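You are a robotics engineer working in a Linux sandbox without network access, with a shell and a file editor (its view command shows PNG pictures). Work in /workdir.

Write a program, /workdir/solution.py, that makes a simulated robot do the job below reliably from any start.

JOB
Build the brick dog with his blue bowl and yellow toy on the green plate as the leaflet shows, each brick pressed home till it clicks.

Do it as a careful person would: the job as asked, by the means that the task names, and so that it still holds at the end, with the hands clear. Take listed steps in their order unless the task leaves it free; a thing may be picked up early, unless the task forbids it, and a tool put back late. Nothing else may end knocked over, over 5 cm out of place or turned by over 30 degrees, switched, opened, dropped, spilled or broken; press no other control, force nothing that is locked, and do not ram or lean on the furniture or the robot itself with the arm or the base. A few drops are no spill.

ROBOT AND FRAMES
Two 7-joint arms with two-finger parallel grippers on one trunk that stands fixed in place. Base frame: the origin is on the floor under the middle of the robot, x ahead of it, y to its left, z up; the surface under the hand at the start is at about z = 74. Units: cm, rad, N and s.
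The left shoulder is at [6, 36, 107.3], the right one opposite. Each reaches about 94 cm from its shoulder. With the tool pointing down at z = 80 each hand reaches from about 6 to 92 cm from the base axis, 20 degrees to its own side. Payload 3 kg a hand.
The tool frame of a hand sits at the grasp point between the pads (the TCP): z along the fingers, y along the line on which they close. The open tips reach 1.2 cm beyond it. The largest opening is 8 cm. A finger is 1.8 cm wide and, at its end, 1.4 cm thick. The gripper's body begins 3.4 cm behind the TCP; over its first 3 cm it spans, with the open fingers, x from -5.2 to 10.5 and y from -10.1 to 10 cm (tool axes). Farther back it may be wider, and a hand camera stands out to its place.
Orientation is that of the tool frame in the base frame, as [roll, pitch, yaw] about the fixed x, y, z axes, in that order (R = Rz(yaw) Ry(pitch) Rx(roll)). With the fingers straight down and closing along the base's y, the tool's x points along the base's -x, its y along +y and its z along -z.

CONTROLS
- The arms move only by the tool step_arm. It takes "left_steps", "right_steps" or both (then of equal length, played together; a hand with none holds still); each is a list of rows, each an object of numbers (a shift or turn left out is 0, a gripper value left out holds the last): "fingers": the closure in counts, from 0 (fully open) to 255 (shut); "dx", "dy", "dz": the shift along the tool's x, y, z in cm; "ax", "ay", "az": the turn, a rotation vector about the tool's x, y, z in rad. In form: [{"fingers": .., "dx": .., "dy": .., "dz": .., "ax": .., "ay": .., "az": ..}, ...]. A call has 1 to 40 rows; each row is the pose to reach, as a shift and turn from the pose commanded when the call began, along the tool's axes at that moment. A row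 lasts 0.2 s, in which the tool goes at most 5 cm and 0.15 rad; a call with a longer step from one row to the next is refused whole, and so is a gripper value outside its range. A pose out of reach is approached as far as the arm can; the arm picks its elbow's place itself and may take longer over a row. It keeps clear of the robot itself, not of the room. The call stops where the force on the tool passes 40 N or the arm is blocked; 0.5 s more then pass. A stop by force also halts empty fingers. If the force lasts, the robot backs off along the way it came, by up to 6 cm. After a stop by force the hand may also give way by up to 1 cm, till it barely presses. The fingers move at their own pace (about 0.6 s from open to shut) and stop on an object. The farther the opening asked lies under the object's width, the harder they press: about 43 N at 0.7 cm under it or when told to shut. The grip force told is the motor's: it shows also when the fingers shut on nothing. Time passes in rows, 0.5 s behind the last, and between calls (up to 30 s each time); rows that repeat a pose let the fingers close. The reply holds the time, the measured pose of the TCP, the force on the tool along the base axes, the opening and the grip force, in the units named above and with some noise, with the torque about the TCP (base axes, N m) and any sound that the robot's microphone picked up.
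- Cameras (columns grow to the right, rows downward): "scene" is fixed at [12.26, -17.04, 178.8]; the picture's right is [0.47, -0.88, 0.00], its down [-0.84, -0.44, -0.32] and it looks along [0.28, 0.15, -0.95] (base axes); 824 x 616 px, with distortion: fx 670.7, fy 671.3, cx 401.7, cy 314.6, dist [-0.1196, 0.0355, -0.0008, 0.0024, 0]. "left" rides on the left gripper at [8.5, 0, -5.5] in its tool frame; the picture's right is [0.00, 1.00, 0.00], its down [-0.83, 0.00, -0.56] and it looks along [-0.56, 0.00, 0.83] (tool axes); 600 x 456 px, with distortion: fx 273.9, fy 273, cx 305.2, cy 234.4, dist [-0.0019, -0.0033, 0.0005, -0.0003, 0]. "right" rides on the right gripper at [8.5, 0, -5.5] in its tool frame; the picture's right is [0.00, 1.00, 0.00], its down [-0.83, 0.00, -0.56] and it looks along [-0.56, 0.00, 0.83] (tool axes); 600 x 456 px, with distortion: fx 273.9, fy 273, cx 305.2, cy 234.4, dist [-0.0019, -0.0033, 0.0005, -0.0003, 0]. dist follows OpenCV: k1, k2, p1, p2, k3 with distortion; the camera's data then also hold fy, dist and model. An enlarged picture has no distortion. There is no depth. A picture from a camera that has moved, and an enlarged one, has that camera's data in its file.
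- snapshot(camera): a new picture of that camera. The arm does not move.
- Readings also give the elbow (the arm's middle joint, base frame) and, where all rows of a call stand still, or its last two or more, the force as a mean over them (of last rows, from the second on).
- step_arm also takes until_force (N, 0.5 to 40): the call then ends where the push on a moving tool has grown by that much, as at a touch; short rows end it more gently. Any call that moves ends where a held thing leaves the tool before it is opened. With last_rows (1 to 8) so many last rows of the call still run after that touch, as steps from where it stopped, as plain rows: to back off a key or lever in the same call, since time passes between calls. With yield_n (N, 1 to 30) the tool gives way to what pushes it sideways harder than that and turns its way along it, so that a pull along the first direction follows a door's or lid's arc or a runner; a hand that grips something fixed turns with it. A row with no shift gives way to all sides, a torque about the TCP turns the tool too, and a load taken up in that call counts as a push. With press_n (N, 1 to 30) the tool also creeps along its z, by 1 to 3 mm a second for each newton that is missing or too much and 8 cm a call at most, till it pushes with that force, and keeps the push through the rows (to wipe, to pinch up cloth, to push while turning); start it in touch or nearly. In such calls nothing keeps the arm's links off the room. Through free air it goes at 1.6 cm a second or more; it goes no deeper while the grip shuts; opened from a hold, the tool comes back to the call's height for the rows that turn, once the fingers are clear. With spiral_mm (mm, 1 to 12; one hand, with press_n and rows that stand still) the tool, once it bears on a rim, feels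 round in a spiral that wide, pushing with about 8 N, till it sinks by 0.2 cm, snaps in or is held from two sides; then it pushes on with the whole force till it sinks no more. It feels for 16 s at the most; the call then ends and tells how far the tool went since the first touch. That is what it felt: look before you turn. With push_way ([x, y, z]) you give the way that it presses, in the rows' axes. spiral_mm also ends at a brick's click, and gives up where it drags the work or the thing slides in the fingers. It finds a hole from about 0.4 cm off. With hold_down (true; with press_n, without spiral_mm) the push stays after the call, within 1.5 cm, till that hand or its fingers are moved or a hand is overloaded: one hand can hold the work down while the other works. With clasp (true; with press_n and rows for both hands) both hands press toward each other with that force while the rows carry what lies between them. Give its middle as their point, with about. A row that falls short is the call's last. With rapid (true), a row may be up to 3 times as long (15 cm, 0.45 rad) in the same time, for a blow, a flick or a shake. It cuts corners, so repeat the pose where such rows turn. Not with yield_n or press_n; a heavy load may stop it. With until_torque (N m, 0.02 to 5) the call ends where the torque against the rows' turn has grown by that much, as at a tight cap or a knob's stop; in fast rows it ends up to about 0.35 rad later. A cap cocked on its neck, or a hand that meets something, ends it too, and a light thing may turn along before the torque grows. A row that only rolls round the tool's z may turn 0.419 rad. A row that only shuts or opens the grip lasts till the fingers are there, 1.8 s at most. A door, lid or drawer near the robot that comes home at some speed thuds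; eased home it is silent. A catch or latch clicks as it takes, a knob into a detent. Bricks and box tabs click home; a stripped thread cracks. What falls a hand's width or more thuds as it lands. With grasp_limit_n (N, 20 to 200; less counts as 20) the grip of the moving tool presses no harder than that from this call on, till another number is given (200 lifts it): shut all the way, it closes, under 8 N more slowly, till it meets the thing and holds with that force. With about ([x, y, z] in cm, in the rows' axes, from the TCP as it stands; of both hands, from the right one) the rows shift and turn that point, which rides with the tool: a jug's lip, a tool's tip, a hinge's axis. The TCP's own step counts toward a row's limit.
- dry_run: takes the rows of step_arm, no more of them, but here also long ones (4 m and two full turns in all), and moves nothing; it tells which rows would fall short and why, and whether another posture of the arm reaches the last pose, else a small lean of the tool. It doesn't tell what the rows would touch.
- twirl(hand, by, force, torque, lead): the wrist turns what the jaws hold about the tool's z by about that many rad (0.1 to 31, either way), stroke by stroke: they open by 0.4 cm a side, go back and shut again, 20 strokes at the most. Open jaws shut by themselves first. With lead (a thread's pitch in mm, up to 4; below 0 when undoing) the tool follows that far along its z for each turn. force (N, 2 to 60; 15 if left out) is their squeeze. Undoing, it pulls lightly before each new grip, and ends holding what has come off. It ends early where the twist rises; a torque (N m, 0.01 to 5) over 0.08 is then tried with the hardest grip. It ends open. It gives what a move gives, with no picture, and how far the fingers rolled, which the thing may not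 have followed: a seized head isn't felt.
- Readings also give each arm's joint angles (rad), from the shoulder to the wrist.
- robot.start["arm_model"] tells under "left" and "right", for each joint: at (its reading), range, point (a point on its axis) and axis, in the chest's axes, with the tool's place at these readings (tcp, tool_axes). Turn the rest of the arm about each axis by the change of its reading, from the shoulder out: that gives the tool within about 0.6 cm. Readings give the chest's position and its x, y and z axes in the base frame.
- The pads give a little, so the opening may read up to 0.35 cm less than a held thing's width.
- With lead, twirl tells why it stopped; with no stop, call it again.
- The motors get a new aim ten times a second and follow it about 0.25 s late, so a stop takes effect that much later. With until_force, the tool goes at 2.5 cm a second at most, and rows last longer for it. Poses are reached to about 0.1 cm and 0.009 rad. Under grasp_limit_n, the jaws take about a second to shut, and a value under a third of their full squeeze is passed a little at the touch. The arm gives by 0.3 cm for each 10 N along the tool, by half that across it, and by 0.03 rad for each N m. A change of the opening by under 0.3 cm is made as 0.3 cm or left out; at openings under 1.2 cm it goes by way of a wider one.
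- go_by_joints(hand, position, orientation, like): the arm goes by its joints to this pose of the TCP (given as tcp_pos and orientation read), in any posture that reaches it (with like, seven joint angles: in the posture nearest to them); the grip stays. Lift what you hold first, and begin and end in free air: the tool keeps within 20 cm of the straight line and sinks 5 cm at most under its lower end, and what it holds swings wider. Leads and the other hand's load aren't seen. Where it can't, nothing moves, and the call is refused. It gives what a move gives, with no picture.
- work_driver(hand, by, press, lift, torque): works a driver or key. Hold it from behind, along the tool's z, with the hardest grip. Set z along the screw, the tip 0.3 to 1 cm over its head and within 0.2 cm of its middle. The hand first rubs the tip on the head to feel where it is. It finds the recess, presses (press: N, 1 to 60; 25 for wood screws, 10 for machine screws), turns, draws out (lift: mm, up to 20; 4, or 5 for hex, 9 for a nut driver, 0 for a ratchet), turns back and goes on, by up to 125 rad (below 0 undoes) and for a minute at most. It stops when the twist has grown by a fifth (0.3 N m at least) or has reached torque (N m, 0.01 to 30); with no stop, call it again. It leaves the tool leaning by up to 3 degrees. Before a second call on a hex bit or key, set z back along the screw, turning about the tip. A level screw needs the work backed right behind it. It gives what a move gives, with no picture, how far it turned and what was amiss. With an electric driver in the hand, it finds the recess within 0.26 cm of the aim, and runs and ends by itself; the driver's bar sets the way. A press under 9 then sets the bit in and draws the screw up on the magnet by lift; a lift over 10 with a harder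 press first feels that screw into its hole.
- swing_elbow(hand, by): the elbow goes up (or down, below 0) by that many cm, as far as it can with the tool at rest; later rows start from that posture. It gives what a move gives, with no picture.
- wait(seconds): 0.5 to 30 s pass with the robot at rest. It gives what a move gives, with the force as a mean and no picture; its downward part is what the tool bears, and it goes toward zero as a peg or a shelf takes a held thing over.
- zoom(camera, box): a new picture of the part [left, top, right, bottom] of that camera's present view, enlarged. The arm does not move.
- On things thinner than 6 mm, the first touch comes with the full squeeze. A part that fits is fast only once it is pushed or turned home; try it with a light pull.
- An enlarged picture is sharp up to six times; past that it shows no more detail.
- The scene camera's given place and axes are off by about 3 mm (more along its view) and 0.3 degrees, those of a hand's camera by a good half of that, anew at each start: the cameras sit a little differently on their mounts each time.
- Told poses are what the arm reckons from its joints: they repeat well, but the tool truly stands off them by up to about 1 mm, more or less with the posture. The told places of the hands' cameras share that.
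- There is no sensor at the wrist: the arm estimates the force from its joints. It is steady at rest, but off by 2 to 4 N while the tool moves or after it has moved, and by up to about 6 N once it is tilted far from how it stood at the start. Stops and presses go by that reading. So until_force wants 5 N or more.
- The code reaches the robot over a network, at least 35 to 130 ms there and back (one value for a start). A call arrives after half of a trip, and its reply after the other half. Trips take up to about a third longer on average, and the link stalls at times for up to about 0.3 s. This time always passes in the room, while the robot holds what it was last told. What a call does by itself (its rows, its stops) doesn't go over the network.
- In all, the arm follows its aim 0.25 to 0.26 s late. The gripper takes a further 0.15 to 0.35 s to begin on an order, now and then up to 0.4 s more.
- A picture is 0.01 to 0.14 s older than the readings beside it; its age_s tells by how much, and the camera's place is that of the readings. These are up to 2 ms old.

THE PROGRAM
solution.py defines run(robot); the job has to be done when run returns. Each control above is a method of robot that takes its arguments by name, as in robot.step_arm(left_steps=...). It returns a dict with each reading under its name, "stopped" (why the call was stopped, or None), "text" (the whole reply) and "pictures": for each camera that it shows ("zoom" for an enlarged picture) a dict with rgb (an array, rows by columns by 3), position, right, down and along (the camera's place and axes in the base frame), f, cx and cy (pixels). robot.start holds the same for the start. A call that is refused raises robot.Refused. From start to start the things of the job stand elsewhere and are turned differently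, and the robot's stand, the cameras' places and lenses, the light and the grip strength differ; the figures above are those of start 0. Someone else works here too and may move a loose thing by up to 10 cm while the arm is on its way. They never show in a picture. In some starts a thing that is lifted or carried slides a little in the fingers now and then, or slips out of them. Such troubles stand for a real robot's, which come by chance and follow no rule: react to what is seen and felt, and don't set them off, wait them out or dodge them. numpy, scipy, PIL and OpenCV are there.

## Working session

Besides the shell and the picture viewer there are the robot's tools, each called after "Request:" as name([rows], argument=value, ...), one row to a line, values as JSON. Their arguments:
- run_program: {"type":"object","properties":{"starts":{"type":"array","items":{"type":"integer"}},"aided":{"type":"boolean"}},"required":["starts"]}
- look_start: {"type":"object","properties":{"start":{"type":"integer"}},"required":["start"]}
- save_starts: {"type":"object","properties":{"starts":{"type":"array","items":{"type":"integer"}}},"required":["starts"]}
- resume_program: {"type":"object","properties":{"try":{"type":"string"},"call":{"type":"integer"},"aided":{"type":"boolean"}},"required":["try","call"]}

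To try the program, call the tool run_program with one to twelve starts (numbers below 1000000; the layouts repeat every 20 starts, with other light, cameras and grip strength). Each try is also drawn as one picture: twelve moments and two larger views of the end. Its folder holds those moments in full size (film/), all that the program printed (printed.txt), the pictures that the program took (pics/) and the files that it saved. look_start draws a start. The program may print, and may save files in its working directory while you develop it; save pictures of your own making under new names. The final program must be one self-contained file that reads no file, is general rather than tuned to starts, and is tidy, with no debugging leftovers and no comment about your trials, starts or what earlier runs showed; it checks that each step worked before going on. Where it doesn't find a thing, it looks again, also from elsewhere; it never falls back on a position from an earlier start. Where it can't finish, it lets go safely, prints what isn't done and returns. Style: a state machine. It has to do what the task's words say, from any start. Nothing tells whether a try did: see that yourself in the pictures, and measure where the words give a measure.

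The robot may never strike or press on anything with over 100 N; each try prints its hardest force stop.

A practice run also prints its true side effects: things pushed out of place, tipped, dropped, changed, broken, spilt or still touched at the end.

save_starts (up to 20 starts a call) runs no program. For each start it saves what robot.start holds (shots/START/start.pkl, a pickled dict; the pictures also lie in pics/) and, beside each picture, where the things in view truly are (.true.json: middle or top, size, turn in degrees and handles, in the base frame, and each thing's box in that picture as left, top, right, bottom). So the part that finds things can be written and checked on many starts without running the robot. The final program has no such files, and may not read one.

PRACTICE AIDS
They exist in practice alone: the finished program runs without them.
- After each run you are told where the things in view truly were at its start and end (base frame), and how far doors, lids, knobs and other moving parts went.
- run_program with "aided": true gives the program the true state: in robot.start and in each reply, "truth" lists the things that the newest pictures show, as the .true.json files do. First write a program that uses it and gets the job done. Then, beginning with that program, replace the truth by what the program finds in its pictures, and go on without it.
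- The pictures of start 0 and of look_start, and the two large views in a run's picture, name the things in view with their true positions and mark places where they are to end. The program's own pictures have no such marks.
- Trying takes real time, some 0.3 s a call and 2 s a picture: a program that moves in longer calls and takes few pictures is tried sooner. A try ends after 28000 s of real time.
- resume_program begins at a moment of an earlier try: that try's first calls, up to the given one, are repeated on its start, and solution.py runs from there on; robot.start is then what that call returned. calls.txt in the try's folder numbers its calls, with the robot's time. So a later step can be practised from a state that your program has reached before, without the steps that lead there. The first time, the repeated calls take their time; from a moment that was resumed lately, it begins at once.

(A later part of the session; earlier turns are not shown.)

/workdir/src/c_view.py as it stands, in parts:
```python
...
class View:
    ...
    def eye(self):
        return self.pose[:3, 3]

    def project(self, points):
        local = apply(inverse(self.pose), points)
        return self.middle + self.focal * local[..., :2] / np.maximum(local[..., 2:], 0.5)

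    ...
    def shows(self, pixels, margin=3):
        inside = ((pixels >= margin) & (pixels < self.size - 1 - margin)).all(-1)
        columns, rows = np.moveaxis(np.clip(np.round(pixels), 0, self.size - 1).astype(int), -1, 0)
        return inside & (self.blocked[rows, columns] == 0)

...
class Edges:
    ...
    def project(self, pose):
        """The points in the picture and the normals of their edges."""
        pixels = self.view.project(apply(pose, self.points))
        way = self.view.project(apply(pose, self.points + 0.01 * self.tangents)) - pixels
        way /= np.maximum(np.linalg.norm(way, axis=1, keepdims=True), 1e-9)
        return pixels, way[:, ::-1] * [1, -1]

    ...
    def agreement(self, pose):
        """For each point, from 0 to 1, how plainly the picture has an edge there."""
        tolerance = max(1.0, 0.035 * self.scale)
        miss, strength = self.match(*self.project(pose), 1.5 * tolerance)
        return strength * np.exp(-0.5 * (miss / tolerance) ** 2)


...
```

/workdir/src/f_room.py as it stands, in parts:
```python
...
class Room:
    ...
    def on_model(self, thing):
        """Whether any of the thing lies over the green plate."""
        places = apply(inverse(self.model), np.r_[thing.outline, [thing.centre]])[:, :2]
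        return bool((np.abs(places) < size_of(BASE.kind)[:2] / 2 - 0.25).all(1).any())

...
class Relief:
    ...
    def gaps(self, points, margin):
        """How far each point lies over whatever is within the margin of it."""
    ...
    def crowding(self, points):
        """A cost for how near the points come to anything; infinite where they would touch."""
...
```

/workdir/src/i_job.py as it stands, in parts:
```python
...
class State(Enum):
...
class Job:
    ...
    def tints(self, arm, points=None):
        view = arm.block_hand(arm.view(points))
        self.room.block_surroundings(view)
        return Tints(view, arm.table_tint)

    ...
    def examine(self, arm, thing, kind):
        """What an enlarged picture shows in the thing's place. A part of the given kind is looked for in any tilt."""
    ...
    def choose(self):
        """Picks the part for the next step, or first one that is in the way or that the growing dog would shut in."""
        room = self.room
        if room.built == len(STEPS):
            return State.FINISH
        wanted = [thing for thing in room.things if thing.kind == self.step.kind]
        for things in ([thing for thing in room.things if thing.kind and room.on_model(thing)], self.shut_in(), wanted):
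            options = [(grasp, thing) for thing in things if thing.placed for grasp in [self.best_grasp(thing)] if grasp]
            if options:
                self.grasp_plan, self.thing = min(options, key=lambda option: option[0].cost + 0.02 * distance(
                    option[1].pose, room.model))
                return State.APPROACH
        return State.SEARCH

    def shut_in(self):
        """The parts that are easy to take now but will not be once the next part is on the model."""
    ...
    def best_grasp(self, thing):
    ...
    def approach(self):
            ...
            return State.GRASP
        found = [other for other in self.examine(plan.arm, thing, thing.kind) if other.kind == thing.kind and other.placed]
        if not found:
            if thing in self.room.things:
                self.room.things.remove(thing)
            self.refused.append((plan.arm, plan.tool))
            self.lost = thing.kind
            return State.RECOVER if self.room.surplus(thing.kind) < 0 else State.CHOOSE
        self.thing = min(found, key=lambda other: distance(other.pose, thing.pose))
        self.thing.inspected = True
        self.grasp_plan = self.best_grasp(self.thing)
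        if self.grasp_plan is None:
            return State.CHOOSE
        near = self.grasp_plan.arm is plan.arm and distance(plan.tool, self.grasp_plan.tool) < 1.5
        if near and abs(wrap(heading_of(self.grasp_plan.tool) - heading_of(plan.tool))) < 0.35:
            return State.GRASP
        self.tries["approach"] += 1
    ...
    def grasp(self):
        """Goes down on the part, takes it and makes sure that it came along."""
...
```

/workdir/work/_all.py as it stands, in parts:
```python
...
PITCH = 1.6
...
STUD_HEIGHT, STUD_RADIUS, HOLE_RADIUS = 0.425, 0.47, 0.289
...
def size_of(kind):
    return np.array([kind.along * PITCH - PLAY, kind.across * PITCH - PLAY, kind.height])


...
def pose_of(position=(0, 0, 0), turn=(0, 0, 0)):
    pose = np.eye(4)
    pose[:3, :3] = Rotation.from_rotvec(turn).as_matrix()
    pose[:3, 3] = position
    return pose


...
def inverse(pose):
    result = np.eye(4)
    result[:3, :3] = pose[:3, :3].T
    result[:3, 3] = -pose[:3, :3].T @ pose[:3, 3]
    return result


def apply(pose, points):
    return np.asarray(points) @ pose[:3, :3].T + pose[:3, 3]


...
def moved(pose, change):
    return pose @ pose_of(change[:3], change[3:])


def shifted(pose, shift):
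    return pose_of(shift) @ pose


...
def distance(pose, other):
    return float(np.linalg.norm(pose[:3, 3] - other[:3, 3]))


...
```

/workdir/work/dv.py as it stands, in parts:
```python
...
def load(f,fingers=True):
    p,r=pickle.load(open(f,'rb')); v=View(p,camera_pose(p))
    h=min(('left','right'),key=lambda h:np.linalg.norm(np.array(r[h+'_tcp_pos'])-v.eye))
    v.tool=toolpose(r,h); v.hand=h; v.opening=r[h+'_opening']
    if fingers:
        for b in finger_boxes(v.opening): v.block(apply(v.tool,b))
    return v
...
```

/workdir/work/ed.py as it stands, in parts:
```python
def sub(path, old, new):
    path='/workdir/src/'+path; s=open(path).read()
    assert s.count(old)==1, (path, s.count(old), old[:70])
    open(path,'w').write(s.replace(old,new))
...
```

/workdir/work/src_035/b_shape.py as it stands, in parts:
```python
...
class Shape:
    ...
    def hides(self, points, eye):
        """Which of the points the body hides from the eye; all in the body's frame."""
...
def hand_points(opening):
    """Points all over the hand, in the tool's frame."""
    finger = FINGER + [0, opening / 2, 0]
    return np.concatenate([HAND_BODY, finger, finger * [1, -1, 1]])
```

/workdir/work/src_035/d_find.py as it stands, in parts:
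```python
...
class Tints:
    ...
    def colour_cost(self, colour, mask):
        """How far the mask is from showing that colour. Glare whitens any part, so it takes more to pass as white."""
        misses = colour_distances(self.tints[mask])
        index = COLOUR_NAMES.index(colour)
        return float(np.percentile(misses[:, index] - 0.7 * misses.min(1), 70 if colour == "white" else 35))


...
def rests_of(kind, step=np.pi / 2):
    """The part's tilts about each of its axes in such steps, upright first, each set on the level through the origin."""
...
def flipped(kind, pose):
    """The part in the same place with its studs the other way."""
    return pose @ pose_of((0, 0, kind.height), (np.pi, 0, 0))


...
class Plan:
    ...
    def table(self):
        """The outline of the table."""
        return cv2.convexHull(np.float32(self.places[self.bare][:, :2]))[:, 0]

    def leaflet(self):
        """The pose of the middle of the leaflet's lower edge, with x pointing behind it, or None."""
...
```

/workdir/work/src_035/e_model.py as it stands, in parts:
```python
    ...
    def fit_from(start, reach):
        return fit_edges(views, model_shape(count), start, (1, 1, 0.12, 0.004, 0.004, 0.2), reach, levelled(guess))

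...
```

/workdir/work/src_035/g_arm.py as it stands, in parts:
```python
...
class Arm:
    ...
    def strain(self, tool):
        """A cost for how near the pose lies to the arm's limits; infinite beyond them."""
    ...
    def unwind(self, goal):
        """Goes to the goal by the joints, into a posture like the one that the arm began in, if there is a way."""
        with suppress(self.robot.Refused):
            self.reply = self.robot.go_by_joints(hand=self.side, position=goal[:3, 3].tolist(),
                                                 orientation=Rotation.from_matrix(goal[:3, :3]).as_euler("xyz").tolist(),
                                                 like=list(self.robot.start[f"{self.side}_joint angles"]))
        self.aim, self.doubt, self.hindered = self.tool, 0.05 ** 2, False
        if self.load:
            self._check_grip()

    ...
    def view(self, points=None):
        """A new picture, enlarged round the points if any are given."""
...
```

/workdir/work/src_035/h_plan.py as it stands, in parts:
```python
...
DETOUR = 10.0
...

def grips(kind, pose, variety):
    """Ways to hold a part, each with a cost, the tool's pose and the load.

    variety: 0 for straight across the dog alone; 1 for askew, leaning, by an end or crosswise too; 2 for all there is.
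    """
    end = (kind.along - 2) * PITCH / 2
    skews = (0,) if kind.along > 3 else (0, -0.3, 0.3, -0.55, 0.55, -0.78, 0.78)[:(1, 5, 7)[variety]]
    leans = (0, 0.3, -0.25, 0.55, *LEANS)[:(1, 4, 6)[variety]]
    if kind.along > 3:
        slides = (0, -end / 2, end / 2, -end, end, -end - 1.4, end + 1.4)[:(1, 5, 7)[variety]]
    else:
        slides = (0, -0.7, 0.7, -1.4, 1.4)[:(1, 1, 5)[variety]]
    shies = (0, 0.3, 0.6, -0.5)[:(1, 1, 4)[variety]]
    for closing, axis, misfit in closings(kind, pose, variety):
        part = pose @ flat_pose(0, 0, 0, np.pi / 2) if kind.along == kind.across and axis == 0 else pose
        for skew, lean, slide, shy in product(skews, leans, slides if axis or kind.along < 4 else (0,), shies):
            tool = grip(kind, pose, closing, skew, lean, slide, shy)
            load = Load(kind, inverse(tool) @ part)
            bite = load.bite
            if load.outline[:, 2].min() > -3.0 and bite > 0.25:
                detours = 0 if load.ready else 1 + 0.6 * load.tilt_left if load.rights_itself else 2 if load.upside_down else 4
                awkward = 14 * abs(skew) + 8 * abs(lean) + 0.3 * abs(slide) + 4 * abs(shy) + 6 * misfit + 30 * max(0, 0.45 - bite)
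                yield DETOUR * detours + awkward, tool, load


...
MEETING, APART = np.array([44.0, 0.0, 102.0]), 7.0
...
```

```bash
cd /workdir && for f in src/[a-y]_*.py; do awk -v f=$(basename $f) 'length>120{print f":"NR": "$0}' $f; done
```

```text
b_shape.py:24:                 samples += [np.c_[points, tangents, np.tile((index, is_detail), (len(points), 1))] for points, tangents in edges]
b_shape.py:40:         return (centres[:, None] + spokes * radius).reshape(-1, 3), np.tile(np.cross([0, 0, 1], spokes), (len(centres), 1))
c_view.py:103:             chosen = chosen[~cover.hides(apply(inverse(place) @ pose, shape.points[chosen]), apply(inverse(place), view.eye))]
d_find.py:146:     """The part's tilts about each of its axes in such steps, upright first, each set on the level through the origin."""
d_find.py:230:         part.score = 0.7 * plain * min(1, 0.4 + 0.75 * edges.uncovered) + 0.3 * covered - tints.colour_cost(kind.colour, own)
d_find.py:244:     """The kinds whose colours the mask shows, each with the mask and, if much smaller, with its piece in that colour."""
d_find.py:258:     """The part on the table that best explains the mask or a piece of it, or None. Unless whole, the mask is cut off."""
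d_find.py:261:         for kind, region, rest in ((kind, region, rest) for kind, region in regions for rest in list(rests_of(kind))[rests]):
d_find.py:278:     return [flipped(kind, pose), *turned, *(pose @ pose_of((shift, 0, 0)) for shift in (-PITCH, PITCH) if kind.along > 2)]
e_model.py:8:     for index in sorted(range(len(boxes)), key=lambda i: (round(boxes[i][0][2], 1), -abs(sum(boxes[i])[0] / 2 - eye[0]))):
e_model.py:58:         fits += [fit_from(start, 0.08) for start in sorted(starts, key=lambda start: -edges.agreement(start).mean())[:3]]
e_model.py:186:     for *way, margin in ((held, 0.005, (-0.25, 0.25), 0.0), (held, 0.15, (0,), 0.1), (flipped(load.kind, held), 0.005, (0,), 0.15)):
f_room.py:110:         """Whether the part can rest in that pose: borne round its middle, and neither inside the model nor the table."""
f_room.py:146:             x, y = (self.origin[axis] - room.leaflet[axis, 3] + np.arange(self.size[axis]) * self.CELL for axis in (0, 1))
g_arm.py:167:                                                  orientation=Rotation.from_matrix(goal[:3, :3]).as_euler("xyz").tolist(),
h_plan.py:56:                 detours = 0 if load.ready else 1 + 0.6 * load.tilt_left if load.rights_itself else 2 if load.upside_down else 4
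h_plan.py:57:                 awkward = 14 * abs(skew) + 8 * abs(lean) + 0.3 * abs(slide) + 4 * abs(shy) + 6 * misfit + 30 * max(0, 0.45 - bite)
h_plan.py:71:             crowding, opening = min((relief.crowding(apply(tool, hand_points(load.width + spare))) + more, load.width + spare)
h_plan.py:129:     places.sort(key=lambda place: np.linalg.norm(place - arm.aim[:2, 3]) + 0.5 * np.linalg.norm(place - room.model[:2, 3]))
h_plan.py:134:         if arm.strain(tool) > tolerated or relief.gaps(apply(tool, load.outline), margin).min() < -0.01 or refused(arm, tool):
i_job.py:104:         margin = 1.8 + (max(0, size_of(kind).max() - np.ptp(thing.outline, axis=0).max()) if kind and not thing.placed else 0)
i_job.py:129:         if distance(fit.pose, room.model) > 1 and tints.view.shows(tints.view.project(apply(fit.pose, outline))).mean() < 0.55:
i_job.py:282:             options = [(grasp, thing) for thing in things if thing.placed for grasp in [self.best_grasp(thing)] if grasp]
i_job.py:307:                 found.append(grasp._replace(cost=grasp.cost + DETOUR * relay + 0.15 * turn + 0.3 * (grasp.arm is not self.arm)))
i_job.py:322:         """Looks for the part that is needed: closely at all that is in doubt, on the model, and over the whole table."""
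i_job.py:399:         found = [other for other in self.examine(plan.arm, thing, thing.kind) if other.kind == thing.kind and other.placed]
i_job.py:498:         for arm, tool, opening in ((giver, give, None), (taker, moved(plan.tool, (0, 0, -APART, 0, 0, 0)), plan.opening)):
i_job.py:611:                     arm.load = arm.load._replace(pose=shifted(arm.load.pose, 0.8 * ray * (height - STUD_HEIGHT) / ray[2]))
```

```bash
cd /workdir/work && cat > e61.py <<'E'
from ed import *
sub('b_shape.py','''                samples += [np.c_[points, tangents, np.tile((index, is_detail), (len(points), 1))] for points, tangents in edges]''',
'''                samples += [np.c_[points, tangents, np.tile((index, is_detail), (len(points), 1))]
                            for points, tangents in edges]''')
sub('b_shape.py','''        return (centres[:, None] + spokes * radius).reshape(-1, 3), np.tile(np.cross([0, 0, 1], spokes), (len(centres), 1))''',
'''        tangents = np.tile(np.cross([0, 0, 1], spokes), (len(centres), 1))
        return (centres[:, None] + spokes * radius).reshape(-1, 3), tangents''')
sub('c_view.py','''            chosen = chosen[~cover.hides(apply(inverse(place) @ pose, shape.points[chosen]), apply(inverse(place), view.eye))]''',
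'''            local = inverse(place)
            chosen = chosen[~cover.hides(apply(local @ pose, shape.points[chosen]), apply(local, view.eye))]''')
sub('d_find.py','''The part's tilts about each of its axes in such steps, upright first, each set on the level through the origin.''','''The part's tilts about its axes in such steps, upright first, each set on the level through the origin.''')
sub('d_find.py','''        part.score = 0.7 * plain * min(1, 0.4 + 0.75 * edges.uncovered) + 0.3 * covered - tints.colour_cost(kind.colour, own)''',
'''        plain *= min(1, 0.4 + 0.75 * edges.uncovered)
        part.score = 0.7 * plain + 0.3 * covered - tints.colour_cost(kind.colour, own)''')
sub('d_find.py','''The kinds whose colours the mask shows, each with the mask and, if much smaller, with its piece in that colour.''','''The kinds whose colours the mask shows, each with the mask and, if much smaller, its piece in that colour.''')
sub('d_find.py','''The part on the table that best explains the mask or a piece of it, or None. Unless whole, the mask is cut off.''','''The part on the table that best explains the mask, whole or cut off, or a piece of it; or None.''')
sub('d_find.py','''        for kind, region, rest in ((kind, region, rest) for kind, region in regions for rest in list(rests_of(kind))[rests]):''',
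'''        ways = [(kind, region, rest) for kind, region in regions for rest in list(rests_of(kind))[rests]]
        for kind, region, rest in ways:''')
sub('d_find.py','''    return [flipped(kind, pose), *turned, *(pose @ pose_of((shift, 0, 0)) for shift in (-PITCH, PITCH) if kind.along > 2)]''',
'''    slid = [pose @ pose_of((shift, 0, 0)) for shift in (-PITCH, PITCH) if kind.along > 2]
    return [flipped(kind, pose), *turned, *slid]''')
sub('e_model.py','''    for index in sorted(range(len(boxes)), key=lambda i: (round(boxes[i][0][2], 1), -abs(sum(boxes[i])[0] / 2 - eye[0]))):
        low, high = boxes[index]
''','''    ranks = [(round(low[2], 1), -abs((low[0] + high[0]) / 2 - eye[0])) for low, high in boxes]
    for index in sorted(range(len(boxes)), key=ranks.__getitem__):
        low, high = boxes[index]
''')
sub('e_model.py','''        fits += [fit_from(start, 0.08) for start in sorted(starts, key=lambda start: -edges.agreement(start).mean())[:3]]''',
'''        starts.sort(key=lambda start: -edges.agreement(start).mean())
        fits += [fit_from(start, 0.08) for start in starts[:3]]''')
sub('e_model.py','''    for *way, margin in ((held, 0.005, (-0.25, 0.25), 0.0), (held, 0.15, (0,), 0.1), (flipped(load.kind, held), 0.005, (0,), 0.15)):''',
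'''    for *way, margin in ((held, 0.005, (-0.25, 0.25), 0.0), (held, 0.15, (0,), 0.1),
                         (flipped(load.kind, held), 0.005, (0,), 0.15)):''')
sub('f_room.py','''Whether the part can rest in that pose: borne round its middle, and neither inside the model nor the table.''','''Whether the part can rest in that pose: borne round its middle, and not inside the model or the table.''')
sub('f_room.py','''            x, y = (self.origin[axis] - room.leaflet[axis, 3] + np.arange(self.size[axis]) * self.CELL for axis in (0, 1))''',
'''            corner = self.origin - room.leaflet[:2, 3]
            x, y = (corner[axis] + np.arange(self.size[axis]) * self.CELL for axis in (0, 1))''')
sub('g_arm.py','''        with suppress(self.robot.Refused):
            self.reply = self.robot.go_by_joints(hand=self.side, position=goal[:3, 3].tolist(),
                                                 orientation=Rotation.from_matrix(goal[:3, :3]).as_euler("xyz").tolist(),
''','''        orientation = Rotation.from_matrix(goal[:3, :3]).as_euler("xyz").tolist()
        with suppress(self.robot.Refused):
            self.reply = self.robot.go_by_joints(hand=self.side, position=goal[:3, 3].tolist(), orientation=orientation,
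''')
sub('h_plan.py','''                detours = 0 if load.ready else 1 + 0.6 * load.tilt_left if load.rights_itself else 2 if load.upside_down else 4
                awkward = 14 * abs(skew) + 8 * abs(lean) + 0.3 * abs(slide) + 4 * abs(shy) + 6 * misfit + 30 * max(0, 0.45 - bite)
                yield DETOUR * detours + awkward, tool, load
''','''                awkward = 14 * abs(skew) + 8 * abs(lean) + 0.3 * abs(slide) + 4 * abs(shy) + 6 * misfit
                yield DETOUR * detours(load) + awkward + 30 * max(0, 0.45 - bite), tool, load
''')
sub('h_plan.py','''def grips(kind, pose, variety):''','''def detours(load):
    """About how often a part that is held so has to change hands or be set down before it can go onto the model."""
    if load.ready:
        return 0
    if load.rights_itself:
        return 1 + 0.6 * load.tilt_left
    return 2 if load.upside_down else 4


def grips(kind, pose, variety):''')
sub('h_plan.py','''            crowding, opening = min((relief.crowding(apply(tool, hand_points(load.width + spare))) + more, load.width + spare)
                                    for spare, more in ((1.6, 0), (0.8, 0.7)) if load.width + spare <= 8.05 or more)
''','''            crowding, opening = min((relief.crowding(apply(tool, hand_points(gap))) + more, gap)
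                                    for gap, more in ((load.width + 1.6, 0), (load.width + 0.8, 0.7))
                                    if gap <= 8 or more)
''')
sub('h_plan.py','''    places.sort(key=lambda place: np.linalg.norm(place - arm.aim[:2, 3]) + 0.5 * np.linalg.norm(place - room.model[:2, 3]))''',
'''    hand, model = arm.aim[:2, 3], room.model[:2, 3]
    places.sort(key=lambda place: np.linalg.norm(place - hand) + 0.5 * np.linalg.norm(place - model))''')
sub('h_plan.py','''        if arm.strain(tool) > tolerated or relief.gaps(apply(tool, load.outline), margin).min() < -0.01 or refused(arm, tool):
''','''        if (arm.strain(tool) > tolerated or relief.gaps(apply(tool, load.outline), margin).min() < -0.01
                or refused(arm, tool)):
''')
sub('i_job.py','''        margin = 1.8 + (max(0, size_of(kind).max() - np.ptp(thing.outline, axis=0).max()) if kind and not thing.placed else 0)
''','''        margin = 1.8
        if kind and not thing.placed:
            margin += max(0, size_of(kind).max() - np.ptp(thing.outline, axis=0).max())
''')
sub('i_job.py','''        if distance(fit.pose, room.model) > 1 and tints.view.shows(tints.view.project(apply(fit.pose, outline))).mean() < 0.55:
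''','''        shown = tints.view.shows(tints.view.project(apply(fit.pose, outline))).mean()
        if distance(fit.pose, room.model) > 1 and shown < 0.55:
''')
sub('i_job.py','''        for things in ([thing for thing in room.things if thing.kind and room.on_model(thing)], self.shut_in(), wanted):
            options = [(grasp, thing) for thing in things if thing.placed for grasp in [self.best_grasp(thing)] if grasp]
            if options:
                self.grasp_plan, self.thing = min(options, key=lambda option: option[0].cost + 0.02 * distance(
                    option[1].pose, room.model))
                return State.APPROACH
''','''        in_the_way = [thing for thing in room.things if thing.kind and room.on_model(thing)]
        for things in (in_the_way, self.shut_in(), wanted):
            plans = [(self.best_grasp(thing), thing) for thing in things if thing.placed]
            costs = [plan.cost + 0.02 * distance(thing.pose, room.model) if plan else np.inf for plan, thing in plans]
            if min(costs, default=np.inf) < np.inf:
                self.grasp_plan, self.thing = plans[np.argmin(costs)]
                return State.APPROACH
''')
sub('i_job.py','''                found.append(grasp._replace(cost=grasp.cost + DETOUR * relay + 0.15 * turn + 0.3 * (grasp.arm is not self.arm)))''',
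'''                more = DETOUR * relay + 0.15 * turn + 0.3 * (grasp.arm is not self.arm)
                found.append(grasp._replace(cost=grasp.cost + more))''')
sub('i_job.py','''Looks for the part that is needed: closely at all that is in doubt, on the model, and over the whole table.''','''Looks for the part that is needed: closely at all that is in doubt, on the model, and all over the table.''')
sub('i_job.py','''        found = [other for other in self.examine(plan.arm, thing, thing.kind) if other.kind == thing.kind and other.placed]''',
'''        found = [part for part in self.examine(plan.arm, thing, thing.kind) if part.kind == thing.kind and part.placed]''')
sub('i_job.py','''min(found, key=lambda other: distance(other.pose, thing.pose))''','''min(found, key=lambda part: distance(part.pose, thing.pose))''')
sub('i_job.py','''        for arm, tool, opening in ((giver, give, None), (taker, moved(plan.tool, (0, 0, -APART, 0, 0, 0)), plan.opening)):''',
'''        waiting = moved(plan.tool, (0, 0, -APART, 0, 0, 0))
        for arm, tool, opening in ((giver, give, None), (taker, waiting, plan.opening)):''')
sub('i_job.py','''                    arm.load = arm.load._replace(pose=shifted(arm.load.pose, 0.8 * ray * (height - STUD_HEIGHT) / ray[2]))''',
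'''                    error = ray * (height - STUD_HEIGHT) / ray[2]
                    arm.load = arm.load._replace(pose=shifted(arm.load.pose, 0.8 * error))''')
E
python e61.py; cd ..; for f in src/[a-y]_*.py; do awk -v f=$(basename $f) 'length>120{print f":"NR": "$0}' $f; done; ./build.sh; cd work; timeout 300 python t32.py 034_start54:92:4 2>&1 | tail -5 | cut -c1-400
```

```text
2427 solution.py
034_start54:92:4 0.68 8 0.6s
   11.8 right at [-6.4  0.9  5.4] z [ 0.11 -0.   -0.99] y [ 0.99 -0.07  0.11] open 4.8 bite 1.02 [-0.3  0.   1.1]
   12.3 right at [-6.4  1.5  5.8] z [ 0.11 -0.   -0.99] y [ 0.99 -0.07  0.11] open 4.8 bite 0.44 [-0.8  0.   1.5]
white 2x2 brick 4 0.00 1.20; yellow 2x2 brick 4 0.00 1.20; blue 2x2 brick 4 0.00 1.20; orange 2x2 plate 4 0.00 0.50; brown 2x8 plate 2 0.00 0.50; brown 2x4 brick 2 0.00 1.20; brown 2x2 brick 4 0.00 1.20; black 2x2 plate 4 0.00 0.50; red 2x2 plate 4 0.00 0.50; brown 1x2 brick 2 0.00 1.20; beige 2x3 brick 2 0.00 1.20; white 1x2 plate 2 0.00 0.50; black 1x2 plate 2 0.00 0.50; black 1x2 brick 2 0.00 1
```

```bash
cd /workdir && cat work/slips.py | head -30; cd work; python slips.py 033 035 | cut -c1-170
```

```text
import glob,re,sys
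for d in sorted(sum([glob.glob('/workdir/runs/%s_start*'%r) for r in sys.argv[1:]],[])):
    L=open(d+'/log.txt').read().split('\n'); st=''; tg=0; zg=None
    for i,l in enumerate(L):
        m=re.match(r' *([\d.]+) ([A-Z_]+) (\d+) (.*)',l)
        if m and m.group(2)!='PRINT': st=m.group(2); kind=m.group(4)
        if st=='GRASP' and ' 1 rows' in l: tg=float(l.split()[0]); zg=re.search(r'\[(.*?)\]',l).group(1).split()
        if 'left the tool' in l:
            t=float(l.split()[0]); g=re.search(r'-> \[(.*?)\].*err mm\[(.*?)\]',l)
            e=[float(x)/10 for x in g.group(2).split()]
            print(d.split('/')[-1],i+1,st,kind,'dt %.1f'%(t-tg),'from',zg[:2],'goal',g.group(1).split(),'left %.1f'%sum(x*x for x in e[:2])**.5,'dz %.1f'%-e[2],re.search(r'row \d+',l).group(0),l.split()[2],re.search(r' o ([\d.]+)',l).group(1))
```

```bash
cd /workdir && for f in runs/03[35]_start*/log.txt; do grep -n -B2 "slipped" $f | grep -v PRINT | grep rows | tail -n +1 | awk -v f=${f:5:11} '{$1=$1; print f, $0}' | cut -c1-230 | sed 's/mrad\[[^]]*\]//'; done; grep -c slipped runs/03[35]_start*/log.txt | tr '\n' ' '
```

```text
035_start60 580- 405.4 r 7 rows -> [ 69.26 -21.51 75.53] h73 err mm[ 0.1 0.4 -0.1]  F [-2.0, -0.2, 0.9] o 4.76 j0.5/-0.4/-0.9 until
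035_start60 581- 407.0 r 1 rows -> [ 69.24 -21.51 75.53] h73 err mm[0.2 0.2 0. ]  F [-2.3, 0.6, 0.5] o 3.06 j0.5/-0.4/-0.9
035_start61 155- 109.8 r 7 rows -> [ 57.08 -34.85 75.86] h-19 err mm[-0.3 0.4 0. ]  F [-1.3, -1.7, 1.6] o 4.81 j-0.6/0.8/-0.2 until
035_start61 156- 111.4 r 1 rows -> [ 57.1 -34.84 75.86] h-19 err mm[-0.2 0.2 -0. ]  F [-1.3, -1.8, 1.6] o 3.11 j-0.6/0.8/-0.2
runs/033_start40/log.txt:0 runs/033_start41/log.txt:0 runs/033_start42/log.txt:0 runs/033_start43/log.txt:0 runs/033_start44/log.txt:1 runs/033_start45/log.txt:0 runs/033_start47/log.txt:1 runs/033_start51/log.txt:0 runs/033_start52/log.txt:0 runs/033_start53/log.txt:0 runs/033_start56/log.txt:1 runs/033_start57/log.txt:0 runs/035_start60/log.txt:2 runs/035_start61/log.txt:1 runs/035_start62/log.txt:0 runs/035_start63/log.txt:1 runs/035_start64/log.txt:0 runs/035_start65/log.txt:0 runs/035_start66/log.txt:0 runs/035_start67/log.txt:0 runs/035_start68/log.txt:1 runs/035_start69/log.txt:0 runs/035_start70/log.txt:0 runs/035_start71/log.txt:0 
```

```bash
cd /workdir && for f in runs/03[35]_start*/log.txt; do grep -B2 -A12 "slipped" $f | grep "slipped\| + \|fallen" | awk -v f=${f:5:11} '{$1=$1; print f, $0}' | cut -c1-130; done; grep -n -i "left the\|slid\|thud" runs/035_start6[0138]/calls.txt | head -5 | cut -c1-250; tail -3 runs/035_start63/calls.txt | cut -c1-250
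```

```text
033_start44 122.2 PRINT The white 2x2 brick has slipped out of the fingers.
033_start44 125.9 + white 2x2 brick [61.77 -17.68 74.00 y48.3] 0.96
033_start44 125.9 + black 1x2 plate [45.89 41.15 74.00 y165.8] 0.78
033_start47 337.5 PRINT The brown 2x2 brick has slipped out of the fingers.
033_start47 342.4 + white 2x2 brick [52.85 1.28 73.97 y3.4] 0.51
033_start47 342.4 + black 1x2 brick [57.48 2.28 74.00 y69.1] 0.75
033_start47 342.4 fallen? brown 2x2 brick None
033_start47 342.4 + lump [7.82 8.53] [41.43 -37.78 74.00 y0.0] 0.00
033_start56 388.1 PRINT The black 2x2 plate has slipped out of the fingers.
033_start56 391.9 + black 2x2 plate [52.88 -3.39 73.95 y37.8] 0.89
033_start56 391.9 + black 1x2 plate [70.15 15.07 74.00 y117.5] 0.91
035_start60 407.0 PRINT The red 2x2 plate has slipped out of the fingers.
035_start60 410.6 + red 2x2 plate [69.28 -21.15 73.96 y72.7] 0.92
035_start60 410.6 + black 1x2 plate [56.32 21.45 74.00 y125.9] 0.85
035_start60 625.9 PRINT The brown 2x2 brick has slipped out of the fingers.
035_start60 632.5 + brown 2x2 brick [44.85 -7.93 73.96 y24.3] 0.89
035_start60 635.6 + brown 2x2 brick [44.85 -7.94 73.98 y24.3] 0.94
035_start61 111.4 PRINT The white 2x2 brick has slipped out of the fingers.
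035_start61 114.7 + white 2x2 brick [57.07 -34.82 74.00 y71.0] 0.97
035_start63 116.2 PRINT The white 2x2 brick has slipped out of the fingers.
035_start63 123.6 fallen? white 2x2 brick ('[47.31 -14.67 75.19 y72.6]', 'up[-0. 0. 1.]', '0.95')
035_start63 123.6 + white 2x2 brick [47.31 -14.67 75.19 y72.6] 0.95 TUMBLED up[-0. 0. 1.]
035_start68 254.1 PRINT The brown 2x8 plate has slipped out of the fingers.
035_start68 258.0 + brown 2x8 plate [54.08 -20.59 74.00 y137.6] 0.88
035_start68 261.6 + brown 2x8 plate [54.05 -20.56 74.02 y137.4] 0.87
560 682.8 s step_arm
561 682.9 s snapshot
562 689.9 s step_arm
```

```bash
cd /workdir && cp -r src work/src_036
```

```text
(no output)
```

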